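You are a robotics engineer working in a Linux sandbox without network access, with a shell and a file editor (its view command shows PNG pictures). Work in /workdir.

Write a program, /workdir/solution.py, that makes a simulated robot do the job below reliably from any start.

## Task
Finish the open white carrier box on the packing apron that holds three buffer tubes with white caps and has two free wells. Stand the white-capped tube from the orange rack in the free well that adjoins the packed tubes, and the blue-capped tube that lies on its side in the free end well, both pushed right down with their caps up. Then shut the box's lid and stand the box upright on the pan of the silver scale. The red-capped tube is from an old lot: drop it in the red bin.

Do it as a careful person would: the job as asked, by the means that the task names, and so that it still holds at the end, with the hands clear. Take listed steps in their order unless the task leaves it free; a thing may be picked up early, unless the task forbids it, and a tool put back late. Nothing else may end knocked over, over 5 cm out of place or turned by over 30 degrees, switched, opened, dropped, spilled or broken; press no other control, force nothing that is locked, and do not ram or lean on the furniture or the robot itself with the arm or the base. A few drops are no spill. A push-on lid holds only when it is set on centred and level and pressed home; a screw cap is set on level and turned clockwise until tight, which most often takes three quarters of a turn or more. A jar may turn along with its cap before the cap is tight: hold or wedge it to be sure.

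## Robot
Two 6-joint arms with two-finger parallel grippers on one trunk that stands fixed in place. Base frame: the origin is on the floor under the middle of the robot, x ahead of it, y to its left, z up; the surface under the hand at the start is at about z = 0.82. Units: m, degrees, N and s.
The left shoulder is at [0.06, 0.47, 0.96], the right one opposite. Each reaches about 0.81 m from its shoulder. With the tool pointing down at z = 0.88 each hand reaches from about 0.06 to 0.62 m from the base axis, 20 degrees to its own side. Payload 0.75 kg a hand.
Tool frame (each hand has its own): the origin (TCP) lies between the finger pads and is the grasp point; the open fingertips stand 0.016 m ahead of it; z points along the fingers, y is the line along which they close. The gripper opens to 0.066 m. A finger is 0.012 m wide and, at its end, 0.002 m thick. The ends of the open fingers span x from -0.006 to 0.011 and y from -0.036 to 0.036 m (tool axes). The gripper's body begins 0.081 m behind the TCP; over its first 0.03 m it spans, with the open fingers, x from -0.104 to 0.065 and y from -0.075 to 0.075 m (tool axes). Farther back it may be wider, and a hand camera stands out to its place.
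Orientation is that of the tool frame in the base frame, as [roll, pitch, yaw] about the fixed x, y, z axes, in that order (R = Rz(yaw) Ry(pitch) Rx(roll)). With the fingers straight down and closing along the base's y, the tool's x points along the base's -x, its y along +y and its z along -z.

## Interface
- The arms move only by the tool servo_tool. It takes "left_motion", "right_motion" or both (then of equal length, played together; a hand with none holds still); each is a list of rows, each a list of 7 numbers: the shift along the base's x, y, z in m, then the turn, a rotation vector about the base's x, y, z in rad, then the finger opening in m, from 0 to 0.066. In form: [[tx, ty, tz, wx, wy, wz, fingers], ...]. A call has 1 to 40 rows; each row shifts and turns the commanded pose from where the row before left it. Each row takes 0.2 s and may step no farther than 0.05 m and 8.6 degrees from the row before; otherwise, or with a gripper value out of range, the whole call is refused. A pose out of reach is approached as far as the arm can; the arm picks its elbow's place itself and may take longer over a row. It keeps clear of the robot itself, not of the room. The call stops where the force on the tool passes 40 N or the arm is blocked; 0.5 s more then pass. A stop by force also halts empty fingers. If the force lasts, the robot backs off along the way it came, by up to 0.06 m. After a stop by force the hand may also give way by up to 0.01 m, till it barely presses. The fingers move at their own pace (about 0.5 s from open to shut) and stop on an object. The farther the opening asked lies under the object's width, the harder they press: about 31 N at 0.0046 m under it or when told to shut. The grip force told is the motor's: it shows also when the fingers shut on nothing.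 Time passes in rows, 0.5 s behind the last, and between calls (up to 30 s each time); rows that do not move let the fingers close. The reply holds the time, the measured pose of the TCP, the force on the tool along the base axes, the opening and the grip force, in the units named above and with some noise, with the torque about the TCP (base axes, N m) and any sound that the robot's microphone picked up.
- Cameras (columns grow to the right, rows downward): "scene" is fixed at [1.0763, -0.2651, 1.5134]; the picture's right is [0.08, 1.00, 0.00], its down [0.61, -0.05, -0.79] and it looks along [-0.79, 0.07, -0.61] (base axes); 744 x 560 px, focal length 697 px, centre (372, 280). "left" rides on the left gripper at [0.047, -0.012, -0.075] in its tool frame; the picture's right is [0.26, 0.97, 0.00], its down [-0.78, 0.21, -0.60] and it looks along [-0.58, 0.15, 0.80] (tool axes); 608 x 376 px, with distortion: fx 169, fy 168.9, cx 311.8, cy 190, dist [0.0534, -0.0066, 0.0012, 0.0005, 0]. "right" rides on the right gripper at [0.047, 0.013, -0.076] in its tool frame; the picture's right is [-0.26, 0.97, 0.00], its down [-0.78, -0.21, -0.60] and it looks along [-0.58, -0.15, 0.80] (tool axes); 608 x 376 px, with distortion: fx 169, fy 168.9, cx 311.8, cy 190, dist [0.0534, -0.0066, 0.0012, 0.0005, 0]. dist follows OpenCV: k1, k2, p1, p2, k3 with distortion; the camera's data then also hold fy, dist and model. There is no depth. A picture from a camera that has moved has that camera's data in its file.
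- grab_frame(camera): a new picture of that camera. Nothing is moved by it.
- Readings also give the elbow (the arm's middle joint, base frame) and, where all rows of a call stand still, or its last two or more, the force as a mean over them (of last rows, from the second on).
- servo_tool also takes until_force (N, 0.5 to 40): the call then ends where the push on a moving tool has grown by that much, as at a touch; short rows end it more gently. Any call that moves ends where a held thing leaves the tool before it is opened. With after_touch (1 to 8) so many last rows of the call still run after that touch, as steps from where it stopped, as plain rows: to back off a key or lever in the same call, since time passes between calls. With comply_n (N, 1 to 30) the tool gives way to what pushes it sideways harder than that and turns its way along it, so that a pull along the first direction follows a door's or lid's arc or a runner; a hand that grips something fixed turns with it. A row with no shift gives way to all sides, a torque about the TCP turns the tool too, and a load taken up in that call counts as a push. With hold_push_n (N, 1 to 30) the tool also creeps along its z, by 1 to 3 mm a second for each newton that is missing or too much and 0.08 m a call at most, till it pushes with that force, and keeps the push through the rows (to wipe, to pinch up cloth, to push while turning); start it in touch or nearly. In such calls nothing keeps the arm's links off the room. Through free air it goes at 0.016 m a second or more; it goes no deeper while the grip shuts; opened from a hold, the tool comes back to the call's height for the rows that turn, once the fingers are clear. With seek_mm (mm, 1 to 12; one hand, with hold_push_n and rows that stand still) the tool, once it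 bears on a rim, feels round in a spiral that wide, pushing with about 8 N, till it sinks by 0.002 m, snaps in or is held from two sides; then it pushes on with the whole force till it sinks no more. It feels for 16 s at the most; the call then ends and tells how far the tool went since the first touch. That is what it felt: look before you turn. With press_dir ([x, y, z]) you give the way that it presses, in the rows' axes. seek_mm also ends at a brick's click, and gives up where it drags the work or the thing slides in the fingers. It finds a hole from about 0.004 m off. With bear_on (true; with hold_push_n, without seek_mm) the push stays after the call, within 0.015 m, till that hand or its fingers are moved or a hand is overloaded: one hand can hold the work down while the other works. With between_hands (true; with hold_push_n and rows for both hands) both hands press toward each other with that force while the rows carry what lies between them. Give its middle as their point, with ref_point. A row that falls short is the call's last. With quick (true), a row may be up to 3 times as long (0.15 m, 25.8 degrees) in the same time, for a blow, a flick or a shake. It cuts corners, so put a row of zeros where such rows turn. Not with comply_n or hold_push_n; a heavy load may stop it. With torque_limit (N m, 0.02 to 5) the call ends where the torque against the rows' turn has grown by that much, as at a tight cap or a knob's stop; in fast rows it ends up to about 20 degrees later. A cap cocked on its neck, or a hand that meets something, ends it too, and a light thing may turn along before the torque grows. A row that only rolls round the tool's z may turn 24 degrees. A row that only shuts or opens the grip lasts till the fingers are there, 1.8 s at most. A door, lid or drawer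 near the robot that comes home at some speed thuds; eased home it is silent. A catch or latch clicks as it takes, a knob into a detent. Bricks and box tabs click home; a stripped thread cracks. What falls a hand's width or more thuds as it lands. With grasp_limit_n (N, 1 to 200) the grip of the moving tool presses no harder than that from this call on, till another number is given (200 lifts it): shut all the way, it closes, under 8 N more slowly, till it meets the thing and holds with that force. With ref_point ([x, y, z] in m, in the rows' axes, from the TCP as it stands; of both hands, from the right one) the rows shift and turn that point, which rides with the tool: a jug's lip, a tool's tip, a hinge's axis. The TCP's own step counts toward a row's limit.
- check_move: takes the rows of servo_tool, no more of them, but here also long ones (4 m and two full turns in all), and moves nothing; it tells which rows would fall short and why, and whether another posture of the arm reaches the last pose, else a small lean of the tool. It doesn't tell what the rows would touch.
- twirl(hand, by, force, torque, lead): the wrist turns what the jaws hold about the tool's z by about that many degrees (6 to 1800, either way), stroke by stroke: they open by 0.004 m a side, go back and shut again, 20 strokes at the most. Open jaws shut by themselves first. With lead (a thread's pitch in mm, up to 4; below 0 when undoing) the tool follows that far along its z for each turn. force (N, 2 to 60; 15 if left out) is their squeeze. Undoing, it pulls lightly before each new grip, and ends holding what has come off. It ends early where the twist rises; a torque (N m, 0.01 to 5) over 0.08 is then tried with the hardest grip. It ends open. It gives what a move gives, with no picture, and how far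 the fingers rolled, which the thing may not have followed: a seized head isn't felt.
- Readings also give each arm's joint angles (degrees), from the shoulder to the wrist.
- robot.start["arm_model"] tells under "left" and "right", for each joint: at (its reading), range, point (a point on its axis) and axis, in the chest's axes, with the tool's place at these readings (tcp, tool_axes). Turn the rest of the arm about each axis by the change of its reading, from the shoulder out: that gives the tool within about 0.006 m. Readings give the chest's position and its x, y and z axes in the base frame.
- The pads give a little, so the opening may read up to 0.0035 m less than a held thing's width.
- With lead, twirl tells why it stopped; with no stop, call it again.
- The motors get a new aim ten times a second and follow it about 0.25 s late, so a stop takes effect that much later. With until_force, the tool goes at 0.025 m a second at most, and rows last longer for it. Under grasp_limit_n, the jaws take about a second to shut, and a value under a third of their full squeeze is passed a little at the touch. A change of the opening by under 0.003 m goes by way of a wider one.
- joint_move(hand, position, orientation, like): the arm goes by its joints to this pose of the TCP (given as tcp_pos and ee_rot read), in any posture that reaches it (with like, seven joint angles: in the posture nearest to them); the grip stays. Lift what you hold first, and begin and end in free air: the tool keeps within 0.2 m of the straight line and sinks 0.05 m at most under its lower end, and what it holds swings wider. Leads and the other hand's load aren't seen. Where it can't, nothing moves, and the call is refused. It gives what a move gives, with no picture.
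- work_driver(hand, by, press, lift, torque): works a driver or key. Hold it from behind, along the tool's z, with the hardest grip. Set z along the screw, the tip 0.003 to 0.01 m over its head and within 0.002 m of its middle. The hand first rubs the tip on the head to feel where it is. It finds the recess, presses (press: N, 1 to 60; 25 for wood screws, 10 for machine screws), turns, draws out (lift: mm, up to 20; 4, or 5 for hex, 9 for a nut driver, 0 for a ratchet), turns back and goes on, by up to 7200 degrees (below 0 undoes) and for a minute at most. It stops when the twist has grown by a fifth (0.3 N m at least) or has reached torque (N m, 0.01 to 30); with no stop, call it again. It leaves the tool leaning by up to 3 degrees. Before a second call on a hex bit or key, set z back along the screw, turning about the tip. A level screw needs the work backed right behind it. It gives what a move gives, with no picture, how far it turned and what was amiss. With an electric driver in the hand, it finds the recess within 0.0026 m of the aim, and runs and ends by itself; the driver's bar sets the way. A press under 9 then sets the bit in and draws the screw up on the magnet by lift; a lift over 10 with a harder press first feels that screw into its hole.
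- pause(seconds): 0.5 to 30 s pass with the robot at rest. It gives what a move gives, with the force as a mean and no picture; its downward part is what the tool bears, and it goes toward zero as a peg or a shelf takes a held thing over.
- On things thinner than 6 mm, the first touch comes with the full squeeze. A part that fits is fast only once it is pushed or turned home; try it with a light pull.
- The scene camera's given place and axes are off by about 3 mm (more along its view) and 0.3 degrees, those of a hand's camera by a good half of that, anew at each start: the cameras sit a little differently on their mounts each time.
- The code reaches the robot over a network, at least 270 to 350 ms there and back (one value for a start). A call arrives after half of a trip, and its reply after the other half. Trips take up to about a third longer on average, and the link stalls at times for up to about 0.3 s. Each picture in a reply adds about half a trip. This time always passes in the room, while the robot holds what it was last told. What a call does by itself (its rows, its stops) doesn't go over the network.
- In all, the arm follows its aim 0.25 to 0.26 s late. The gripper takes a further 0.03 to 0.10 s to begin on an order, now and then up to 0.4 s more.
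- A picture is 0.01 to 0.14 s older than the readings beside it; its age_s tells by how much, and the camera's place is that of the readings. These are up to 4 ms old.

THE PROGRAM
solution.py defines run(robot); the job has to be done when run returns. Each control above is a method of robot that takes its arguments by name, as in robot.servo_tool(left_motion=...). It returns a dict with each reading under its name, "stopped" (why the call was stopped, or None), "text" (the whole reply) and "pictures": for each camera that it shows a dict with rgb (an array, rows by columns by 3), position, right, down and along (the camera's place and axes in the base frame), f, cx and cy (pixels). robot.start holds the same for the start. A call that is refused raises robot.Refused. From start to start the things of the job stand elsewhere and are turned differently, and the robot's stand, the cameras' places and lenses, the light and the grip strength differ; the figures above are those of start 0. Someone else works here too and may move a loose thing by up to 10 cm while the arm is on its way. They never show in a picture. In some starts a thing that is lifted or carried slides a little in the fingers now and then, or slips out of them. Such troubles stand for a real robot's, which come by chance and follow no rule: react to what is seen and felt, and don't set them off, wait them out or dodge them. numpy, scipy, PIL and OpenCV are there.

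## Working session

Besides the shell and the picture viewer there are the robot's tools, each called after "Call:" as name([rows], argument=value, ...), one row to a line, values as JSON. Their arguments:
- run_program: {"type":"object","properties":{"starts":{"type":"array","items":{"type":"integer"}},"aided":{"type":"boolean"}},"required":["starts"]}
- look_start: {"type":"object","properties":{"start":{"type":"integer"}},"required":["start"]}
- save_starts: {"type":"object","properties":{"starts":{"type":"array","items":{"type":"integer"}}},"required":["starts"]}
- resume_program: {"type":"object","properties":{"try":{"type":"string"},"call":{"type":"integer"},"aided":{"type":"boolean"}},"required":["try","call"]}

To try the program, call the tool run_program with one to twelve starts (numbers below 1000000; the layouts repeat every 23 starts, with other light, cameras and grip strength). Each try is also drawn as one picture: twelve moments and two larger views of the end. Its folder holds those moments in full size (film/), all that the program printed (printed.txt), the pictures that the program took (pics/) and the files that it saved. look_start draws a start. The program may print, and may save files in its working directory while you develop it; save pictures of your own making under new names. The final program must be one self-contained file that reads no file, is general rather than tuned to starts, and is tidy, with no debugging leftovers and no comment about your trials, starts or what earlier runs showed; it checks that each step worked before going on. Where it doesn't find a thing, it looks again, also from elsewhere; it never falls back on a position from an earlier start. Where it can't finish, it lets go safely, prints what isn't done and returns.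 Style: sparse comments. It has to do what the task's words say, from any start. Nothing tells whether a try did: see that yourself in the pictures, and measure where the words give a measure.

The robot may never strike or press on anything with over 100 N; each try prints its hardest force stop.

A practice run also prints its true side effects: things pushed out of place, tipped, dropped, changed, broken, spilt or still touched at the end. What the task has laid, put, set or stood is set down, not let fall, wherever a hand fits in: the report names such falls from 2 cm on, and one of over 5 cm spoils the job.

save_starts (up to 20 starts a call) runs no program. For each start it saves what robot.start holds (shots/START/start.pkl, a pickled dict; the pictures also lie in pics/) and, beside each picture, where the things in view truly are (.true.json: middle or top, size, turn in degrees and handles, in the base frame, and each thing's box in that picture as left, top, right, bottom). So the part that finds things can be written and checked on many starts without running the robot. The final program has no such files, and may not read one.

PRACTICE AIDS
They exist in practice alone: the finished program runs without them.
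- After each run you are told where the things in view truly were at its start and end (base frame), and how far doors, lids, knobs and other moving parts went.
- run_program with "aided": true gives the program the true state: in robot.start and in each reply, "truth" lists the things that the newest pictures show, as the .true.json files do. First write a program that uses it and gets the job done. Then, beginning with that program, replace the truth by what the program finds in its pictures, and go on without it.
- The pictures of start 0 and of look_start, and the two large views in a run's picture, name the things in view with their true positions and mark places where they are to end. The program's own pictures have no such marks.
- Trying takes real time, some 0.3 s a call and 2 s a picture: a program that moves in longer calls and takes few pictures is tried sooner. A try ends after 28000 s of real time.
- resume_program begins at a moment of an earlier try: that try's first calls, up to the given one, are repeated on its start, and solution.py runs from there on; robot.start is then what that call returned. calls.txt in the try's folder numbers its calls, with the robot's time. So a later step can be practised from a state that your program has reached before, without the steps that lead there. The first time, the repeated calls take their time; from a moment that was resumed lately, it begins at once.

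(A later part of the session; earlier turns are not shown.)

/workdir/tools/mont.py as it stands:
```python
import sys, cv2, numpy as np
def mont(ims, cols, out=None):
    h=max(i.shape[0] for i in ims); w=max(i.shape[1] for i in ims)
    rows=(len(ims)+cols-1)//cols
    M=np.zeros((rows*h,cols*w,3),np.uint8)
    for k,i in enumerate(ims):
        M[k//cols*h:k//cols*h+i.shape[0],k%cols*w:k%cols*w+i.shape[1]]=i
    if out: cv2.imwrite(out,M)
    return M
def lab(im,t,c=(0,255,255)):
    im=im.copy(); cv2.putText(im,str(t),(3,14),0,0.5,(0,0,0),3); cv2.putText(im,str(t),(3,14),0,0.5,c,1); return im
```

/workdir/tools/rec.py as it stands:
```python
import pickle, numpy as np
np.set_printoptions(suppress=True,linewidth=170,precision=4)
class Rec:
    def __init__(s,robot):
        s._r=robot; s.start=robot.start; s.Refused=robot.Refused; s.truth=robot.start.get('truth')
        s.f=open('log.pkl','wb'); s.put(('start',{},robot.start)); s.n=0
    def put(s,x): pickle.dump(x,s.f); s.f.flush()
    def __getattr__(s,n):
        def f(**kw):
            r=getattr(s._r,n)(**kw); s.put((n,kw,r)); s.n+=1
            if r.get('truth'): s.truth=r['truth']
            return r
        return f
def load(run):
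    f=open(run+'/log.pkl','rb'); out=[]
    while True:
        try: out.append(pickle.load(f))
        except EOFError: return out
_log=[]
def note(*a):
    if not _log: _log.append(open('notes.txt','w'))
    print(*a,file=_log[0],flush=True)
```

```bash
cd /workdir; cat parts/e_rig.py parts/f_find.py
```

```text
# ---------------------------------------------------------------- the robot among the things

SIDES = ("left", "right")
PARKED = np.radians([-5, -25, 108, 0, 85, 0])
CAPS = {WHITE_TUBE: None, BLUE_TUBE: BLUE, RED_TUBE: RED}
BLOCKS = {BOX: [((-BOX_X, -BOX_Y, 0), (BOX_X, BOX_Y, BOX_TOP))],
          "lid": [((0.016, -BOX_Y, 0.056), (0.023, BOX_Y, 0.072)), ((0.0125, -BOX_Y, 0.072), (0.02, BOX_Y, 0.076))],
          SPARE: [((-0.022, -0.067, -0.006), (0.022, 0.067, 0)), ((-0.023, -0.047, 0), (0.023, 0.047, 0.076))],
          RACK: [((-RACK_X, -RACK_Y, 0), (RACK_X, RACK_Y, RACK_TOP))],
          SCALE: [((-x, -y, 0), (x, y, SCALE_TOP)) for x, y in ((SCALE_X, 0.058), (0.072, 0.065), (0.065, SCALE_Y))],
          BIN: [((-0.052, -0.072, 0), (0.052, 0.072, 0.07))],
          **{tube: [((-CAP_R, -CAP_R, TIP[2]), (CAP_R, CAP_R, CAP / 2))] for tube in CAPS}}


def cheapest(options, what, most=12):
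    cost, *choice = min(options, key=lambda option: option[0], default=(np.inf,))
    PLAN(what, cost, choice)
    if not cost < most:
        raise Unreachable(f"no way to {what}")
    return choice


def finger_points(width):
    corners = [finger_corners(width, side) for side in (-1, 1)]
    return np.vstack([c[a] + (c[b] - c[a]) * share for c in corners for share in np.linspace(0, 1, 5)
                      for a, b in (([0, 1, 8, 9], [7, 2, 15, 10]), ([7, 2, 15, 10], [6, 3, 14, 11]))])


class Rig:
    def __init__(self, robot):
        self.robot, self.state, self.world, self.lid = robot, robot.start, World(), 120.0
        self.arms = {side: Arm(self, side) for side in SIDES}
        self.world.put("scene camera", View(robot.start["pictures"]["scene"]).pose, spread([0.003, 0.003, 0.005], 0.3))

    def other(self, arm):
        return self.arms[SIDES[arm.side == "left"]]

    def look(self, source, picture=None):
        view = View(picture or self.robot.grab_frame(camera=source)["pictures"][source])
        if source in self.arms:
            self.world.loosen(source, np.full(6, 0.015))
        view.camera = source + " camera"
        view.pose, view.unmasked = self.world.pose(view.camera), view.free.copy()
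        for arm in self.arms.values():
            parts = [finger_corners(arm.width, side) for side in (-1, 1)]
            if arm.side != source:
                parts += HAND_PARTS
            for part in parts:
                points = arm.tool @ part
                points = points[(view.pose.inv @ points)[:, 2] > 0.01]
                if len(points) > 2:
                    cover(view.free, view.project(points), 0, 2)
        return view

    def match(self, view, name, shape, loose=0.0, noise=(0.25 * MM, 0.4), begin=None):
        """Fits a thing's shape in a view, as far as the world and a further covariance let it move."""
        view.pose = self.world.pose(view.camera)
        prior, H = self.world.pose(name), self.world.between(name, view.camera)[1]
        cov = H @ self.world.cov @ H.T + spread(*noise) + loose
        if begin:
            found = fit(shape, [view], prior, cov, begin, (3, 2, 1.5, 1.5))
        else:
            rows = in_picture(view, prior, shape(prior.inv @ view.pose.p))[0][::5]
            J = pixel_jacobian(view, prior, rows[:, :3]).reshape(-1, 6)
            play = np.sqrt((J @ cov * J).sum() / max(len(rows), 1))
            found = search(shape, [view], prior, cov, int(np.clip(150 * play ** 2, 400, 20000)), 2 + int(min(play, 8) / 2))
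        found.loose, found.revision = loose, (H, cov, found.pose.minus(prior), found.cov)
        return found

    def observe(self, view, name, shape, least=0.42, wider=(), **options):
        """Lets the world learn from a view of a thing, which may have moved by one of the wider covariances."""
        found = self.match(view, name, shape, **options)
        for loose in wider:
            if found.merit < least + 0.2:
                moved = self.match(view, name, shape, loose, **options)
                found = moved if moved.merit > found.merit + 0.025 else found
        TRACE(self, view, name, shape, found, least)
        if found.merit > least:
            self.world.blur(name, found.loose)
            self.world.revise(*found.revision)
        return found.merit > least

    def calibrate(self, arm, view):
        view.free, masked = view.unmasked, view.free
        self.observe(view, arm.side, finger_shape(arm.width), 0.55, noise=(0.4 * MM, 0.05))
        view.free, view._slopes = masked, {}

    def body(self, arm, q):
        """Points on the hand and the arm behind the fingers, with their radii."""
        joints = arm.chain.links(q)[2]
        limbs = np.vstack([np.linspace(joints[1], joints[2], 6), np.linspace(joints[2], joints[4], 9)])
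        return np.vstack([arm.tool_at(q) @ HAND_BODY, limbs]), np.r_[np.zeros(len(HAND_BODY)), np.full(15, 0.045)]

    def surroundings(self, arm, skip=(), others=(), depth=np.inf):
        """A function that gives the distance of points from the bench, the things and the other arm's postures."""
        blocks = [(self.world.pose(name).inv, *np.array(block)) for name in THINGS
                  if self.world.knows(name) and name not in skip and name != arm.load
                  for block in BLOCKS[name] + BLOCKS["lid"] * (name == BOX and self.lid > 45)]
        other, trees = self.other(arm), []
        for q in others:
            points, radii = self.body(other, q)
            tree = cKDTree(np.vstack([points, other.tool_at(q) @ self.tips(other)]))
            trees.append((tree, np.pad(radii, (0, tree.n - len(radii)))))

        def distance(points, bench=BENCH):
            gaps = [points[:, 2] - bench, np.hypot(*points[:, :2].T) - 0.05, depth - points[:, 0]]
            for tree, radii in trees:
                apart, nearest = tree.query(points)
                gaps.append(apart - radii[nearest] - 0.012)
            for inverse, low, high in blocks:
                d = np.abs(inverse @ points - (low + high) / 2) - (high - low) / 2
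                gaps.append(np.linalg.norm(np.maximum(d, 0), axis=1) + np.minimum(d.max(1), 0))
            return np.min(gaps, 0)

        return distance

    def tips(self, arm, width=None):
        """Points on the fingers and on what they hold, in the tool's frame."""
        held = [self.world.value[arm.load] @ block_points(*BLOCKS[arm.load][0])] if arm.load else []
        return np.vstack([finger_points(arm.width if width is None else width), *held])

    def room(self, arm, q, distance, tips, bench=BENCH):
        """Clearance of the hand's body and of its tips."""
        points, radii = self.body(arm, q)
        return (distance(points) - radii).min(), distance(arm.tool_at(q) @ tips, bench).min()

    def cost(self, arm, goal, distance, tips, gap):
        """How awkward a pose is, with the fingers wanted a gap away from everything but the bench."""
        q = arm.joints(goal)
        if q is None:
            return np.inf
        body, tip = self.room(arm, q, distance, tips, 0.0)
        return arm.chain.strain(q) + np.exp((0.012 - body) / 0.008) + np.exp((gap - tip) / 0.002)

    def park(self, arm):
        if np.abs(arm.q - PARKED).max() > 0.1:
            self.travel(arm, PARKED)

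    def travel(self, arm, goal, opening=None, clear=0.04):
        """Goes to a pose or to joint angles, and back again if it is stopped on the way."""
        goal = arm.joints(goal) if isinstance(goal, Pose) else goal
        if goal is None:
            raise Unreachable(f"the {arm.side} arm does not reach")
        path = [arm.q] + self.route(arm, goal, opening, clear)
        if not arm.follow(path[1:], opening):
            reached = np.argmin([norm(q - arm.q) for q in path])
            arm.follow(path[max(reached - 1, 0)::-1])
            raise Failed(f"the {arm.side} arm was stopped on its way")

    def route(self, arm, goal, opening, clear):
        """The lowest way to joint angles that keeps clear of everything."""
        distance, tips = self.surroundings(arm, others=[self.other(arm).q]), self.tips(arm, opening)
        ends = [min(self.room(arm, q, distance, tips)) for q in (arm.q, goal)]
        best = (-np.inf, None)
        for lift in (0, 0.02, 0.04, 0.065, 0.1, 0.15, 0.22):
            stops = [arm.q, self.raised(arm, arm.q, lift), self.raised(arm, goal, lift), goal]
            path = [q for a, b in zip(stops, stops[1:]) if np.abs(a - b).max() > 1e-4 for q in arm.sweep(a, b)] or [goal]
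            places = np.array([arm.chain.forward(q).p for q in [arm.q] + path])
            gone = np.cumsum(np.linalg.norm(np.diff(places, axis=0), axis=1))
            wanted = np.minimum(np.minimum(ends[0] + 0.25 * gone, ends[1] + 0.25 * (gone[-1] - gone)) - 0.004, clear)
            spare = min(min(self.room(arm, q, distance, tips)) - w for q, w in zip(path, wanted))
            best = max(best, (spare, path), key=lambda pair: pair[0])
            if spare > 0:
                break
        ROUTE(arm, lift, best[0], ends)
        if best[0] < -0.75 * clear:
            raise Unreachable(f"no clear way for the {arm.side} arm")
        return best[1]

    @staticmethod
    def raised(arm, q, height):
        """The hand straight above where it is at q, or else lifted from the shoulder."""
        above = arm.joints(arm.tool_at(q).shifted(height * Z), q)
        if above is None or arm.chain.strain(above) > 0.3 + arm.chain.strain(q):
            above = q + np.eye(6)[1] * height / arm.chain.jacobian(q)[2, 1]
        return above


# ---------------------------------------------------------------- finding things

UPRIGHT, LYING = Pose(BENCH * Z), Pose((BENCH + CAP_R) * Z, tool_axes(0, 92))
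# How a thing rests and how well its level is known; a spot on it, the cue (channel, size, contrast) that marks the
# spot and the radius at which the cue has faded; from how far to look closely; the merit that proves it is the thing.
Sign = namedtuple("Sign", "rest level spot cue radius far proof")
SIGNS = {RACK: Sign(UPRIGHT, 0.2 * MM, RACK_TOP * Z, (ORANGE, 151, 0.3), None, 0.19, 0.33),
         SCALE: Sign(UPRIGHT, 0.2 * MM, np.array([-58, -45, 20]) * MM, (GREY, 25, -0.25), 0.0155, 0.24, 0.4),
         BIN: Sign(UPRIGHT, 0.2 * MM, 0.035 * Z, (RED, 201, 0.4), None, 0.26, 0.34),
         BOX: Sign(UPRIGHT, 0.2 * MM, 0.049 * Z, (GREY, 25, 0.2), None, 0.16, 0.48),
         SPARE: Sign(UPRIGHT.shifted(0.006 * Z), 0.5 * MM, np.array([14, 58, 0]) * MM, (GREY, 61, -0.5), None, 0.2, 0.3),
         WHITE_TUBE: Sign(LYING, 0.3 * MM, 0 * Z, (GREY, 25, 0.06), None, 0.15, 0.42),
         BLUE_TUBE: Sign(LYING, 0.3 * MM, 0 * Z, (BLUE, 25, 0.12), 0.018, 0.15, 0.4),
         RED_TUBE: Sign(LYING.shifted(0.002 * Z), 2 * MM, 0 * Z, (RED, 25, 0.16), 0.018, 0.15, 0.4)}
APRON, NEAR_SIDE = np.array([[0.235, -0.62], [0.72, 0.62]]), 0.51
LOOKOUTS = [np.array([x, y, BENCH]) for x in (0.35, 0.55) for y in (0, 0.22, -0.22, 0.42, -0.42)]


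def standing(shift, yaw):
    """Covariance of a thing that stands on the bench."""
    return spread([shift, shift, 0.2 * MM], [0.15, 0.15, yaw])


class Scout(Rig):
    def __init__(self, robot):
        super().__init__(robot)
        self.packed, self.last = 3, {}

    def bare_shape(self, name):
        if name in CAPS:
            return tube_shape(CAPS[name])
        return {BOX: box_shape(min(self.packed, 4), self.lid), SPARE: spare_shape, RACK: rack_shape,
                SCALE: scale_shape, BIN: bin_shape}[name]

    def shape(self, name):
        """A thing's shape, less what the box, the packed caps or the rack hide of a tube."""
        if name not in CAPS:
            return self.bare_shape(name)
        outline, plates, sunk = tube_shape(CAPS[name], self.world.pose(name).R[2, 2] > 0.8), [], None
        if self.world.knows(BOX):
            box = self.world.between(BOX, name)[0]
            caps = (np.array([-CAP_R, BOX_Y, 0.047]), 2 * CAP_R * X, (0.5 * MM - self.packed * PITCH - 0.002) * Y)
            plates = [(box @ corner, box.R @ u, box.R @ v) for corner, u, v in box_plates(self.lid) + [caps]]
        if self.world.knows(RACK):
            tube = self.world.between(name, RACK)[0]
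            sunk = tube if (np.abs(tube.p[:2]) < (RACK_X, RACK_Y)).all() else None

        def shape(eye):
            rows = clear_of_plates(outline(eye), eye, plates)
            return rows[(sunk @ rows[:, :3])[:, 2] > RACK_TOP] if sunk else rows

        return shape

    def in_sight(self, view, name, share=0.6):
        pose, view.pose = self.world.pose(name), self.world.pose(view.camera)
        rows = self.shape(name)(pose.inv @ view.pose.p)
        return len(in_picture(view, pose, rows)[0]) > share * len(rows)

    def see(self, view, name, least=0.42, wider=()):
        return self.observe(view, name, self.shape(name), least, wider)

    def survey(self, source, but=None, picture=None):
        """Takes a picture and learns from the larger things in it where the camera truly is."""
        view = self.look(source, picture)
        for name in (RACK, SCALE, BOX):
            if name != but and self.world.knows(name) and self.in_sight(view, name):
                self.see(view, name)
        view.pose = self.world.pose(view.camera)
        return view

    def eyeing(self, arm, target, far, head, dip, roll=0):
        """The tool's pose that shows a target just clear of the fingertips."""
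        camera, sight = self.world.value[arm.camera].p, about(Z, head) @ about(Y, dip) @ X
        R = tool_axes(head, 98 - dip, roll)
        return holding(aligning(R @ unit([-0.16, -10 * camera[1], 1]), sight) @ R, target - far * sight, camera)

    def peer(self, target, far, but=None, depth=np.inf, opening=OPEN):
        """Looks down on a place with the free hand that gets there best."""
        options = []
        for arm in (arm for arm in self.arms.values() if not arm.load):
            other, bearing = self.other(arm), heading(target - arm.chain.shoulder)
            distance = self.surroundings(arm, others=[other.q] if other.load else [], depth=depth)
            for head, dip in product((0, bearing / 2, bearing), (88, 75, 62, 50)):
                goal = self.eyeing(arm, target, far, head, dip)
                cost = ((88 - dip) / 30) ** 2 + (head / 90) ** 2 + norm(goal.p - arm.tool.p)
                options.append((cost + self.cost(arm, goal, distance, finger_points(opening), 0.02), arm, goal))
        arm, goal = cheapest(options, "look there")
        if not self.other(arm).load:
            self.park(self.other(arm))
        self.travel(arm, goal, opening)
        return self.survey(arm.side, but)

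    def lookouts(self, name, last, scene):
        """Views that may show a thing: the scene camera's, then the hands', beginning where the thing was last."""
        if name != BOX:
            for arm in self.arms.values():
                if not (scene or arm.load):
                    self.park(arm)
            yield scene or self.survey("scene")
        targets = LOOKOUTS if last is None else sorted([last, *LOOKOUTS], key=lambda target: norm(target - last))
        for target in targets[:4 if name == SPARE else None]:
            with suppress(Unreachable):
                yield self.peer(target, 0.28, depth=np.inf if target is last else NEAR_SIDE, opening=0.01)

    def candidates(self, view, name, near=None, within=0.05):
        sign = SIGNS[name]
        pixels, taken = view.spots(*sign.cue), np.zeros_like(view.free)
        if not len(pixels):
            return []
        for other in (other for other in (RACK, BIN, BOX, SPARE) if self.world.knows(other)):
            corners = self.world.pose(other) @ np.vstack([block_points(*block) for block in BLOCKS[other]])
            if (view.pose.inv @ corners)[:, 2].min() > 0.02:
                cover(taken, view.project(corners), 1, 4)
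        places = view.onto(pixels, (sign.rest @ sign.spot)[2])
        keep = ((places[:, :2] > APRON[0]) & (places[:, :2] < APRON[1])).all(1) & (taken[tuple(pixels.astype(int).T[::-1])] == 0)
        keep &= np.linalg.norm(places - view.pose.p, axis=1) < view.f[0] / 350
        if near is not None:
            keep &= np.linalg.norm(places[:, :2] - near[:2], axis=1) < within
        if sign.radius and keep.any():
            channel, _, contrast = sign.cue
            keep[keep] = view.contrast(places[keep], sign.radius, channel, np.sign(contrast)) > 0.7 * abs(contrast)
        fits = hunt(view, self.bare_shape(name), sign.rest, sign.spot, pixels[keep])
        for found in fits:
            found.merit += self.caps_merit(view, name, found.pose)
        HUNT(self, view, name, sorted(fits, key=lambda found: -found.merit))
        return sorted(fits, key=lambda found: -found.merit)

    def caps_merit(self, view, name, pose):
        """What the caps say for or against a find: the box must show three, a tube's must have its colour."""
        if name == BOX and self.lid > 45:
            caps = np.vstack(cap_rings(3))
            return 0.4 * (fit(lambda eye: caps, [view], pose, spread(0.4 * MM, 0.5), reaches=(2, 1.5)).score - 0.6)
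        if name not in CAPS:
            return 0.0
        tints = {channel: view.contrast(pose.p[None], 0.018, channel, rank=6)[0] for channel in (BLUE, RED)}
        own = tints.pop(CAPS[name], 0.25)
        return min(own - 0.25, 0.1) - 2 * max(max(tints.values()) - 0.1, 0) * (name == WHITE_TUBE)

    def adopt(self, view, name, found):
        """Puts a thing into the world where a hunt found it."""
        sign, axis = SIGNS[name], 2 if name in CAPS else 0
        R = about(Z, heading(found.pose.R[:, axis]) - heading(sign.rest.R[:, axis])) @ sign.rest.R
        pose = Pose((*found.pose.p[:2], sign.rest.p[2]), R)
        self.world.put(name, pose, level_spread(pose, [0.03, 0.03, sign.level], [0.2, 0.2, 10]))
        self.observe(view, name, self.shape(name), -1, begin=found.pose)

    def find(self, name, scene=None):
        """Hunts for a thing in one view after another, and has a close look at what may be it."""
        sign, last, wrong = SIGNS[name], self.last.get(name), []
        for view in self.lookouts(name, last, scene):
            for found in self.candidates(view, name, last if name == WHITE_TUBE else None, 0.2)[:2]:
                if name in (RACK, SCALE, BIN, SPARE) and found.merit > sign.proof + 0.06:
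                    return self.adopt(view, name, found)
                spot = found.pose @ sign.spot
                if found.merit < 0.7 * sign.proof or any(norm(spot - other) < 0.025 for other in wrong):
                    continue
                wrong.append(spot)
                trusted = name in (RACK, RED_TUBE) or (last is not None and norm(spot - last) < 0.14)
                with suppress(Unreachable):
                    close = self.peer(found.pose @ (sign.spot * Z), sign.far, depth=np.inf if trusted else NEAR_SIDE)
                    for better in self.candidates(close, name, spot)[:1]:
                        if better.merit > sign.proof:
                            return self.adopt(close, name, better)
        raise Failed(f"the {name} is nowhere to be seen")

    def find_in_rack(self, name):
        """Looks for the hole from which a pale tube stands out."""
        view = self.peer(self.world.pose(RACK) @ (0.03 * Z), 0.19, RACK)
        if not self.see(view, RACK, 0.36, [standing(0.01, 6)]):
            raise Lost(RACK)
        view.pose, rack = self.world.pose(view.camera), self.world.pose(RACK)
        tint = sample(view.channels[ORANGE], view.project(rack @ (RACK_HOLES[:, None] + np.outer((0, 0.004, 0.008, 0.014), Z))))
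        pale = (np.median(tint) - tint.max(1)) / np.median(tint)
        note('holes', pale.round(2), np.median(tint))
        if pale.max() > 0.3:
            place = Pose(RACK_HOLES[pale.argmax()] * (1, 1, 0) + 0.003 * Z - TIP)
            self.world.put(name, place, spread([0.7 * MM, 0.7 * MM, 0.3 * MM], [1, 1, 0.1]), RACK)
            self.see(view, name, 0.3)
        else:
            self.last[name] = rack.p

    def lose(self, name):
        if self.world.parent[name] != RACK:
            self.last[name] = np.r_[self.world.pose(name).p[:2], BENCH]
        self.world.forget(name)
        if name == RACK and self.world.parent.get(WHITE_TUBE) == RACK:
            self.world.forget(WHITE_TUBE)

    def need(self, *names):
        for name in names:
            if name == WHITE_TUBE and not self.world.knows(name) and name not in self.last:
                self.need(RACK)
                self.find_in_rack(name)
            if not self.world.knows(name):
                self.find(name)

    def look_round(self):
        pictures = self.robot.start["pictures"]
        for arm in self.arms.values():
            self.calibrate(arm, self.look(arm.side, pictures[arm.side]))
        scene = self.look("scene", pictures["scene"])
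        for name in (RACK, BIN, SPARE, SCALE, BOX):
            with suppress(Failed):
                self.find(name, scene)
```

```bash
cd /workdir; cat parts/g_job.py tools/tracing.py
```

```text
# ---------------------------------------------------------------- the job

GRIP, FINGERTIP = np.array([3.3, 0, 11]) * MM, np.array([3.3, 0, 16]) * MM
WELLS = {WHITE_TUBE: -PITCH * Y, BLUE_TUBE: -2 * PITCH * Y}
SLIP = spread([0.002, 0.3 * MM, 0.002], [1.5, 6, 0.01])
NUDGED = [standing(0.003, 3)]
# Folding the lid with the fingers astride the box: the front fingertip's x and z in the box's frame (mm),
# the hand's tilt over the box (degrees), the opening (mm), and the steps taken to get there.
FOLD = [(-20, 40, 0, 60, 1), (-12, 46, 0, 25, 4), (-12, 46, 32, 25, 3), (-19, 49, 32, 25, 1), (-25, 49, 32, 25, 1),
        (-25, 34, 32, 25, 2)]


class Job(Scout):
    def holder(self, name):
        return next((arm for arm in self.arms.values() if arm.load == name), None)

    def check_on(self, arm, name, least=0.4, wider=NUDGED):
        """Looks at a thing with a hand's camera; it must be where it was, or else the rack that it stands in."""
        view = self.survey(arm.side, name)
        if not self.see(view, name, least, wider):
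            if self.world.parent[name] != RACK:
                raise Lost(name)
            if not self.see(view, RACK, 0.33):
                raise Lost(RACK)

    def confirm(self, name, views, least):
        """A larger thing must be where it was, in one of the views that should show it well."""
        views = [view for view in views if self.in_sight(view, name, 0.5)]
        if not any([self.see(view, name, least, [standing(0.005, 3)]) for view in views]):
            raise Lost(name)

    # ------------------------------------------------------------ picking a tube up

    def grasps(self, name):
        """Ways to take a tube: the lean from its axis, the tool's axes, and the point gripped in the tube's frame."""
        axis = self.world.pose(name).R[:, 2]
        if axis[2] > 0.7:
            return [(lean, aligning(Z, axis) @ tool_axes(head, lean), 0 * Z) for lean in (35, 45, 55) for head in range(-180, 180, 10)]
        if name in WELLS:
            return [(lean, tool_axes(heading(-axis), 90 - lean, 180), 0 * Z) for lean in (62, 66, 70, 76)]
        return [(None, tool_axes(heading(axis), lean, roll), TIP / 3) for lean in range(-30, 31, 15) for roll in (0, 180)]

    def plan_pick(self, name):
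        tube, options = self.world.pose(name), []
        for arm in self.arms.values():
            distance, tips, onward = self.surroundings(arm, [name]), finger_points(0.024), {}
            for lean, R, point in self.grasps(name):
                cost = self.cost(arm, holding(R, tube @ point, GRIP), distance, tips, 0.002)
                if cost < np.inf:
                    if lean not in onward:
                        ways = self.ways_in(arm, name, Pose(GRIP, tool_axes(0, lean).T)) if lean else self.ways_to_bin(arm)
                        onward[lean] = min(way[0] for way in ways)
                    options.append((cost + onward[lean] + (0 if lean else (angle(R[:, 2], -Z) / 40) ** 2), arm, R, point))
        return cheapest(options, f"take the {name}", 20)

    def pick(self, name):
        arm, R, point = self.plan_pick(name)
        self.park(self.other(arm))
        planned = self.world.pose(name)
        lying, back = planned.R[2, 2] < 0.7, unit(Z - R[:, 2])

        def at(way):
            tube = self.world.pose(name)
            turned = about(Z, lying * (heading(tube.R[:, 2]) - heading(planned.R[:, 2])))
            return holding(turned @ R, tube @ point + way * back, GRIP)

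        self.travel(arm, at(0.06), 0.045)
        self.check_on(arm, name, 0.33, [level_spread(planned, [0.003, 0.003, 0.2 * MM], [0.2, 0.2, 5])] * int(lying))
        for way in (0.025, 0.009):
            arm.move(at(way), 0.01, opening=0.028)
            self.check_on(arm, name, 0.33, ())
        arm.settle(at(-0.7 * MM * lying), 1.1 * MM, point=GRIP)
        if not 0.006 < arm.grip(0, grasp_limit_n=200) < 0.016:
            arm.grip(0.028)
            arm.move(at(0.05), 0.01)
            raise Lost(name)
        held = self.world.between(name, arm.side)[0]
        note('gripped', arm.width, fmt(held.p))
        pinched = Pose(held.p * (1, 0, 1), aligning(held.R[:, 2], held.R[:, 2] * (1, 0, 1)) @ held.R)
        pinched.R = np.c_[np.cross(Y, pinched.R[:, 2]), Y, pinched.R[:, 2]]
        self.world.put(name, pinched, spread([0.001, 0.3 * MM, 0.001], [1, 2.5, 0.01]), arm.side)
        arm.move(arm.tool.shifted((0.025 if lying else 0.035) * Z), 0.007)
        self.see(self.survey(arm.side), name, 0.3, [SLIP])
        note('held', fmt(self.world.value[name].p), angle(self.world.value[name].R[:, 2], -Z))
        return arm

    # ------------------------------------------------------------ standing it in its well

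    def over_well(self, name, held, head, height, aside=0 * Z):
        """The tool's pose that has the held tube's tip at a height over its well, the cap a little off the lid."""
        R = tool_axes(head, angle(held.R[:, 2], -Z))
        R = aligning(R @ held.R[:, 2], (-0.05, 0, 1)) @ R
        return self.world.pose(BOX) @ holding(R, WELLS[name] + aside + height * Z, held @ TIP)

    def ways_in(self, arm, name, held):
        distance, tips = self.surroundings(arm, [name]), finger_points(0.016)
        return [(self.cost(arm, self.over_well(name, held, head, 0.031), distance, tips, 0.0) + (head / 70) ** 2, head)
                for head in range(-60, 61, 10)]

    def post_watcher(self, arm, postures, target, across):
        """Puts the hand's camera where it sees the target from the side of the other hand's heading."""
        distance = self.surroundings(arm, others=postures, depth=max(NEAR_SIDE, target[0] + 0.08))
        tips, options = finger_points(OPEN), []
        for swing, dip in product((-120, -100, -80, -60, 60, 80, 100, 120), (25, 37, 50)):
            if abs(wrap(across + swing - self.world.pose(BOX).yaw)) < 102:
                for roll, far in product((180, 135, -135, 90, -90, 0), (0.125, 0.16, 0.2, 0.26)):
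                    goal = self.eyeing(arm, target, far, across + swing, dip, roll)
                    cost = ((abs(swing) - 90) / 50) ** 2 + ((dip - 45) / 25) ** 2 + 10 * (far - 0.125)
                    options.append((cost + self.cost(arm, goal, distance, tips, 0.015), goal, swing, dip, roll, far))
        self.travel(arm, cheapest(options, "watch the box")[0], OPEN)
        self.survey(arm.side)

    def track(self, name, sources, whole=False):
        """Looks at the box and the held tube; gives the tip's place over its well."""
        self.world.blur(BOX, standing(0.3 * MM, 0.3))
        self.world.blur(name, SLIP * (0.3 if whole else 0.01))
        views = [self.look(source) for source in sources]
        if not any([self.see(view, BOX, wider=NUDGED) for view in views]):
            raise Lost(BOX)
        for view in views:
            self.see(view, name, 0.4, [4 * SLIP] * whole)
        tube = self.world.between(name, BOX)[0]
        note('tip', fmt(tube @ TIP - WELLS[name]), np.degrees(tube.R[:2, 2]).round(1), 'held', fmt(self.world.value[name].p), TRUTH(self, '', self.world.pose(name) @ (-0.019 * Z)), STATE(self))
        return tube @ TIP - WELLS[name]

    def insert(self, arm, name):
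        head, = cheapest(self.ways_in(arm, name, self.world.value[name]), f"put the {name} in", 20)
        watcher = self.other(arm)

        def at(height, aside=0 * Z):
            return self.over_well(name, self.world.value[name], head, height, aside)

        self.park(watcher)
        self.travel(arm, at(0.066), clear=0.025)
        self.track(name, [arm.side], True)
        box, sources = self.world.pose(BOX), [arm.side, "scene"]
        with suppress(Unreachable):
            postures = [q for q in (arm.q, arm.joints(at(0.024))) if q is not None]
            self.post_watcher(watcher, postures, box @ (WELLS[name] + 0.052 * Z), box.yaw + head)
            sources = [arm.side, watcher.side]
        for attempt in range(10):
            aside = about(Z, 137 * attempt) @ X * 0.8 * MM * (attempt > 2)
            arm.move(at(0.06), 0.008)
            self.track(name, sources, True)
            arm.move(at(0.046), 0.006)
            self.track(name, sources)
            arm.move(at(0.04, aside), 0.005)
            for _ in range(3):
                arm.settle(at(WELL_MOUTH + 0.003, aside), np.array([0.4, 0.4, 1.2]) * MM, 5, self.world.value[name] @ TIP)
                if np.abs(self.track(name, sources) - aside)[:2].max() < 0.55 * MM:
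                    break
            arm.move(at(WELL_MOUTH - 0.004, aside), 0.003)
            if self.track(name, sources)[2] < WELL_MOUTH - 0.0015:
                break
        else:
            raise Failed(f"the {name} does not go into its well")
        note('IN after', attempt + 1)
        arm.move(at(0.019), 0.003)
        arm.grip(0.0165)
        self.world.put(name, Pose(WELLS[name] + WELL_FLOOR * Z - TIP), spread([0.4 * MM, 0.4 * MM, 0.001], 1), BOX)
        arm.move(arm.tool.shifted(0.03 * Z - 0.025 * about(Z, box.yaw + head) @ X), 0.008)
        self.park(watcher)

    def seated(self, name):
        """How far a tube's cap stands above its place in the well; None if it is not there."""
        view = self.peer(self.world.pose(BOX) @ (0.05 * Z - 0.01 * Y), 0.15, BOX)
        if not self.see(view, BOX, wider=NUDGED):
            raise Lost(BOX)
        top = ring(CAP / 2 * Z, 6.2 * MM, -1, 24, channel=CAPS[name] or GREY)
        found = self.match(view, name, lambda eye: top, spread([0, 0, 0.004], 0))
        note('SEATED', found.merit, fmt(found.pose.minus(self.world.pose(name))), TRUTH(self, '', self.world.pose(name) @ (-0.019 * Z)), STATE(self))
        return found.pose.minus(self.world.pose(name))[2] if found.merit > 0.3 else None

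    def pack(self, name):
        self.need(BOX, name)
        if self.world.parent[name] != BOX:
            self.insert(self.holder(name) or self.pick(name), name)
        self.seated(name)
        self.packed += 1

    # ------------------------------------------------------------ shutting the lid

    def astride(self, R, x, z, tilt, opening):
        tilted = about(Y, -tilt)
        return self.world.pose(BOX) @ holding(tilted @ R, (np.array([x, 0, z]) + tilted @ X * opening / 2) * MM, FINGERTIP)

    def shut(self):
        self.need(BOX)
        options = []
        for arm in self.arms.values():
            distance = self.surroundings(arm, [BOX])
            for head, lean in product((90, -90), (0, 12, -12)):
                R = tool_axes(head, lean)
                costs = [self.cost(arm, self.astride(R, *key[:4]), distance, finger_points(key[3] * MM), 0.003) for key in FOLD[::5]]
                options.append((sum(costs) + (lean / 40) ** 2, arm, R))
        arm, R = cheapest(options, "shut the lid", 20)
        self.park(self.other(arm))
        if self.lid > 45:
            self.travel(arm, self.astride(R, -23, 100, 0, 66), OPEN)
            self.check_on(arm, BOX)
            arm.move(self.astride(R, -23, 75, 0, 66))
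            self.check_on(arm, BOX)
            arm.move(self.astride(R, *FOLD[0][:4]), 0.008, opening=FOLD[0][3] * MM)
            self.see(self.look(arm.side), BOX, wider=NUDGED)
            for before, after in zip(FOLD, FOLD[1:]):
                for key in np.linspace(before[:4], after[:4], after[4] + 1)[1:]:
                    arm.move(self.astride(R, *key), 0.002, opening=key[3] * MM)
                self.robot.grab_frame(camera=arm.side); note('fold', after, fmt(arm.tool @ FINGERTIP - self.astride(R, *key) @ FINGERTIP), STATE(self), self.state.get('heard'))
            arm.move(self.astride(R, -25, 58, 32, 25), 0.005)
            self.lid = 0.0
            arm.move(self.astride(R, -25, 72, 0, 50), 0.01, opening=0.05)
        else:
            self.travel(arm, self.astride(R, -25, 72, 0, 50), 0.05)
        self.check_on(arm, BOX, 0.35)
        arm.move(self.astride(R, -4.5, 62, 0, 0), 0.005, opening=0.0)
        arm.settle(self.astride(R, -4.5, 58, 0, 0), 0.001, point=FINGERTIP)
        arm.move(self.astride(R, -4.5, 44, 0, 0), 0.002, free=False)
        self.look(arm.side); note('pressed', fmt(self.world.between(arm.side, BOX)[0] @ FINGERTIP), STATE(self), self.state.get('heard'), arm.value('ft_force'))
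        arm.move(self.astride(R, -4.5, 80, 0, 0), 0.008)
        box = self.world.pose(BOX)
        for head in (0, 40, -40):
            with suppress(Unreachable):
                self.travel(arm, self.eyeing(arm, box @ (0.035 * Z), 0.15, box.yaw + head, 30, 0), OPEN)
                view = self.survey(arm.side, BOX)
                note('LID', head, [round(self.match(view, BOX, box_shape(4, lid)).merit, 2) for lid in (0, 4, 8, 12, 20, 30)], STATE(self))

    # ------------------------------------------------------------ standing the box on the scale

    def on_pan(self, held, yaw, height):
        return self.world.pose(SCALE) @ flat(*(PAN + height * Z), yaw) @ held.inv

    def ways_to_pan(self, arm, held):
        distance, tips = self.surroundings(arm, [BOX]), finger_points(0.04)
        return [(self.cost(arm, self.on_pan(held, yaw, 0), distance, tips, 0.003) + (wrap(2 * yaw) / 80) ** 2, yaw)
                for yaw in (0, 10, -10, 20, -20, 180, 170, -170)]

    def lift_box(self):
        options = []
        for arm in self.arms.values():
            distance = self.surroundings(arm, [BOX])
            for head, lean, roll in product((90, -90), (0, 15, 25, 35, 45), (0, 180)):
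                grasp = holding(tool_axes(head, lean, roll), 0.032 * Z, GRIP)
                cost = self.cost(arm, self.world.pose(BOX) @ grasp, distance, finger_points(0.04), 0.003)
                if cost < np.inf:
                    options.append((cost + min(self.ways_to_pan(arm, grasp.inv))[0] + (lean / 60) ** 2, arm, grasp))
        arm, grasp = cheapest(options, "carry the box", 20)
        self.park(self.other(arm))
        self.travel(arm, self.world.pose(BOX) @ grasp.shifted(0.065 * Z), 0.05)
        self.check_on(arm, BOX, 0.35)
        arm.move(self.world.pose(BOX) @ grasp.shifted(0.03 * Z), 0.01, opening=0.04)
        self.check_on(arm, BOX, 0.35)
        arm.move(self.world.pose(BOX) @ grasp, 0.006)
        arm.settle(self.world.pose(BOX) @ grasp, 0.001, point=GRIP)
        arm.grip(0, grasp_limit_n=20)
        if not 0.016 < arm.grip(0) < 0.026:
            arm.grip(0.05)
            arm.move(arm.tool.shifted(0.06 * Z), 0.01)
            raise Lost(BOX)
        self.world.attach(BOX, arm.side, spread(0.5 * MM, 1))
        arm.move(arm.tool.shifted(0.012 * Z), 0.004)
        return arm

    def weigh(self):
        self.need(SCALE, BOX)
        arm = self.holder(BOX) or self.lift_box()
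        yaw, = cheapest(self.ways_to_pan(arm, self.world.value[BOX]), "reach the scale", 20)
        self.travel(arm, self.on_pan(self.world.value[BOX], yaw, 0.012), clear=0.012)
        views = [self.look(arm.side), self.look("scene")]
        self.confirm(SCALE, views, 0.33)
        self.see(views[0], BOX, 0.4, [spread(0.002, 4)])
        note('over', STATE(self), self.world.pose(BOX).p)
        for height in (0.004, -0.003):
            arm.move(self.on_pan(self.world.value[BOX], yaw, height), 0.002, free=height > 0)
        arm.grip(0.04)
        self.world.put(BOX, flat(*PAN, yaw), standing(0.002, 2), SCALE)
        arm.move(arm.tool.shifted(0.065 * Z), 0.008)
        self.check_on(arm, BOX, 0.35)
        note('WEIGHED', STATE(self), self.world.pose(BOX).p)

    # ------------------------------------------------------------ dropping the old tube

    def ways_to_bin(self, arm):
        distance, bin_ = self.surroundings(arm, [BIN, RED_TUBE]), self.world.pose(BIN)
        goals = [(lean, bin_ @ holding(tool_axes(head, lean, roll), 0.035 * Z, GRIP))
                 for head, lean, roll in product((90, -90), (0, 15), (0, 180))]
        return [(self.cost(arm, goal, distance, finger_points(0.03), 0.003) + lean / 50 + abs(heading(goal.R[:, 0]) % 360 - 180) / 360, goal)
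                for lean, goal in goals]

    def discard(self, name):
        self.need(BIN, name)
        arm = self.holder(name) or self.pick(name)
        goal, = cheapest(self.ways_to_bin(arm), "reach the bin", 20)
        self.travel(arm, goal.shifted(0.065 * Z), clear=0.025)
        self.confirm(BIN, [self.look(arm.side), self.look("scene")], 0.33)
        arm.move(cheapest(self.ways_to_bin(arm), "reach the bin", 20)[0], 0.01)
        arm.grip(0.03)
        arm.release(spread(0.02, 20))
        arm.move(arm.tool.shifted(0.09 * Z), 0.015)
        self.look(arm.side)

    # ------------------------------------------------------------ keeping at it

    def achieve(self, step, *args):
        """Does a step, looking anew for what is lost on the way."""
        for tries_left in range(5, -1, -1):
            try:
                return step(*args)
            except Lost as lost:
                note('TROUBLE', repr(lost), self.robot.n)
                self.lose(lost.name)
                if not tries_left:
                    raise


def run(robot):
    job = Job(RECORD(robot))
    job.look_round()
    steps = [(job.pack, WHITE_TUBE), (job.pack, BLUE_TUBE), (job.shut,), (job.weigh,), (job.discard, RED_TUBE)]
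    for step in steps:
        note('STEP', step[0].__name__, job.robot.n, job.state['time_s'])
        job.achieve(*step)
    for arm in job.arms.values():
        job.park(arm)
# development only: appended to the program
import sys; sys.path.insert(0,'/workdir/tools')
from rec import Rec,note
from mont import lab
import os
_n=[0]
def fmt(d): return '[%s]'%' '.join('%.1f'%x for x in np.asarray(d)*np.r_[[1e3]*3,[57.3]*3][:len(d)])
def TRACE(rig,view,name,shape,found,least):
    k=getattr(rig.robot,'n',0); _n[0]+=1
    note('  see',k,view.camera[0],name.split('-')[0],'%.2f/%.2f'%(found.score,found.merit),'n%d'%found.seen,fmt(found.revision[2]),'wide' if np.ndim(found.loose) else '','' if found.merit>least else 'REJECT')
    import pickle
    with open('seen.pkl','ab') as f: pickle.dump((k,view.camera,name,found.merit,(view.pose.p,view.pose.R),(found.pose.p,found.pose.R),np.packbits(view.free)),f)
    rows,at,_,_=in_picture(view,found.pose,shape(found.pose.inv@view.pose.p))
    if not len(at): return
    c=(at.min(0)+at.max(0))/2; half=(at.max(0)-at.min(0)).max()/2+14; size=360; s=size/(2*half)
    M=np.array([[s,0,size/2-s*c[0]],[0,s,size/2-s*c[1]]])
    im=cv2.warpAffine(np.ascontiguousarray(view.rgb[...,::-1]),M,(size,size),flags=cv2.INTER_CUBIC)
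    for u in at: cv2.circle(im,tuple(np.round((M@[*u,1])*16).astype(int)),16,(0,160,0) if found.merit>least else (0,0,255),-1,cv2.LINE_AA,4)
    os.makedirs('tr',exist_ok=True)
    cv2.imwrite('tr/%03d_%03d_%s_%s.jpg'%(k,_n[0],view.camera[0],name.split('-')[0].replace(' ','')),lab(im,'%d %s %s %.2f'%(k,view.camera[0],name,found.merit)))
def tlist(T): return T['things'] if isinstance(T,dict) else T
def MISS(arm,miss): note('    miss',arm.side[0],fmt(miss),arm.rig.state['stopped'] or '')
def TRUTH(rig,name,near=None):
    T=[t for t in tlist(getattr(rig.robot,'truth',None) or []) if t['name'].startswith(name)]
    if near is not None and T: T=[min(T,key=lambda t:norm(np.array(t.get('centre',t.get('top')))-near))]
    return [(t.get('centre',t.get('top')),t.get('tilt',t.get('now')),t.get('yaw')) for t in T]
def PLAN(what,cost,choice): note('PLAN',what,'%.2f'%cost,[getattr(c,'side',None) or (np.round(c,2).tolist() if np.ndim(c)==0 and not isinstance(c,Pose) else ('h%.0f l%.0f'%(heading(c[:,2]),angle(c[:,2],-Z)) if np.ndim(c)==2 else '')) for c in choice])
def STATE(job):
    b=job.world.pose('box').p
    return TRUTH(job,'carrier',b)+TRUTH(job,'box lid',b)
def STOP(arm): note('STOPPED',arm.side,arm.rig.robot.n,arm.rig.state['stopped'],arm.width,arm.value('ft_force'),arm.rig.state.get('heard'))
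def ROUTE(arm,lift,spare,ends): note('    route',arm.side[0],lift,'%.3f'%spare,np.round(ends,3))
def HUNT(rig,view,name,fits):
    k=rig.robot.n; _n[0]+=1
    note('HUNT',k,view.camera[0],name,' | '.join('%.2f%s (%.3f %.3f %.0f)'%(f.merit,'c%.2f'%f.caps if hasattr(f,'caps') else '',*f.pose.p[:2],heading(f.pose.R[:,2 if name in CAPS else 0])) for f in fits[:4]))
    im=np.ascontiguousarray(view.rgb[...,::-1]); shape=rig.bare_shape(name)
    for f,c in list(zip(fits,((0,160,0),(255,0,0),(0,0,255))))[::-1]:
        for u in in_picture(view,f.pose,shape(f.pose.inv@view.pose.p))[1]: cv2.circle(im,tuple(np.round(u*16).astype(int)),8,c,-1,cv2.LINE_AA,4)
    os.makedirs('hunt',exist_ok=True)
    cv2.imwrite('hunt/%03d_%03d_%s_%s.jpg'%(k,_n[0],view.camera[0],name.split('-')[0].replace(' ','')),lab(im,'%d %s %s'%(k,name,' '.join('%.2f'%f.merit for f in fits[:3]))))
    with open('hunts.pkl','ab') as f: pickle.dump((k,view.camera,name,(view.pose.p,view.pose.R),np.packbits(view.free)),f)
import pickle
RECORD=Rec
```

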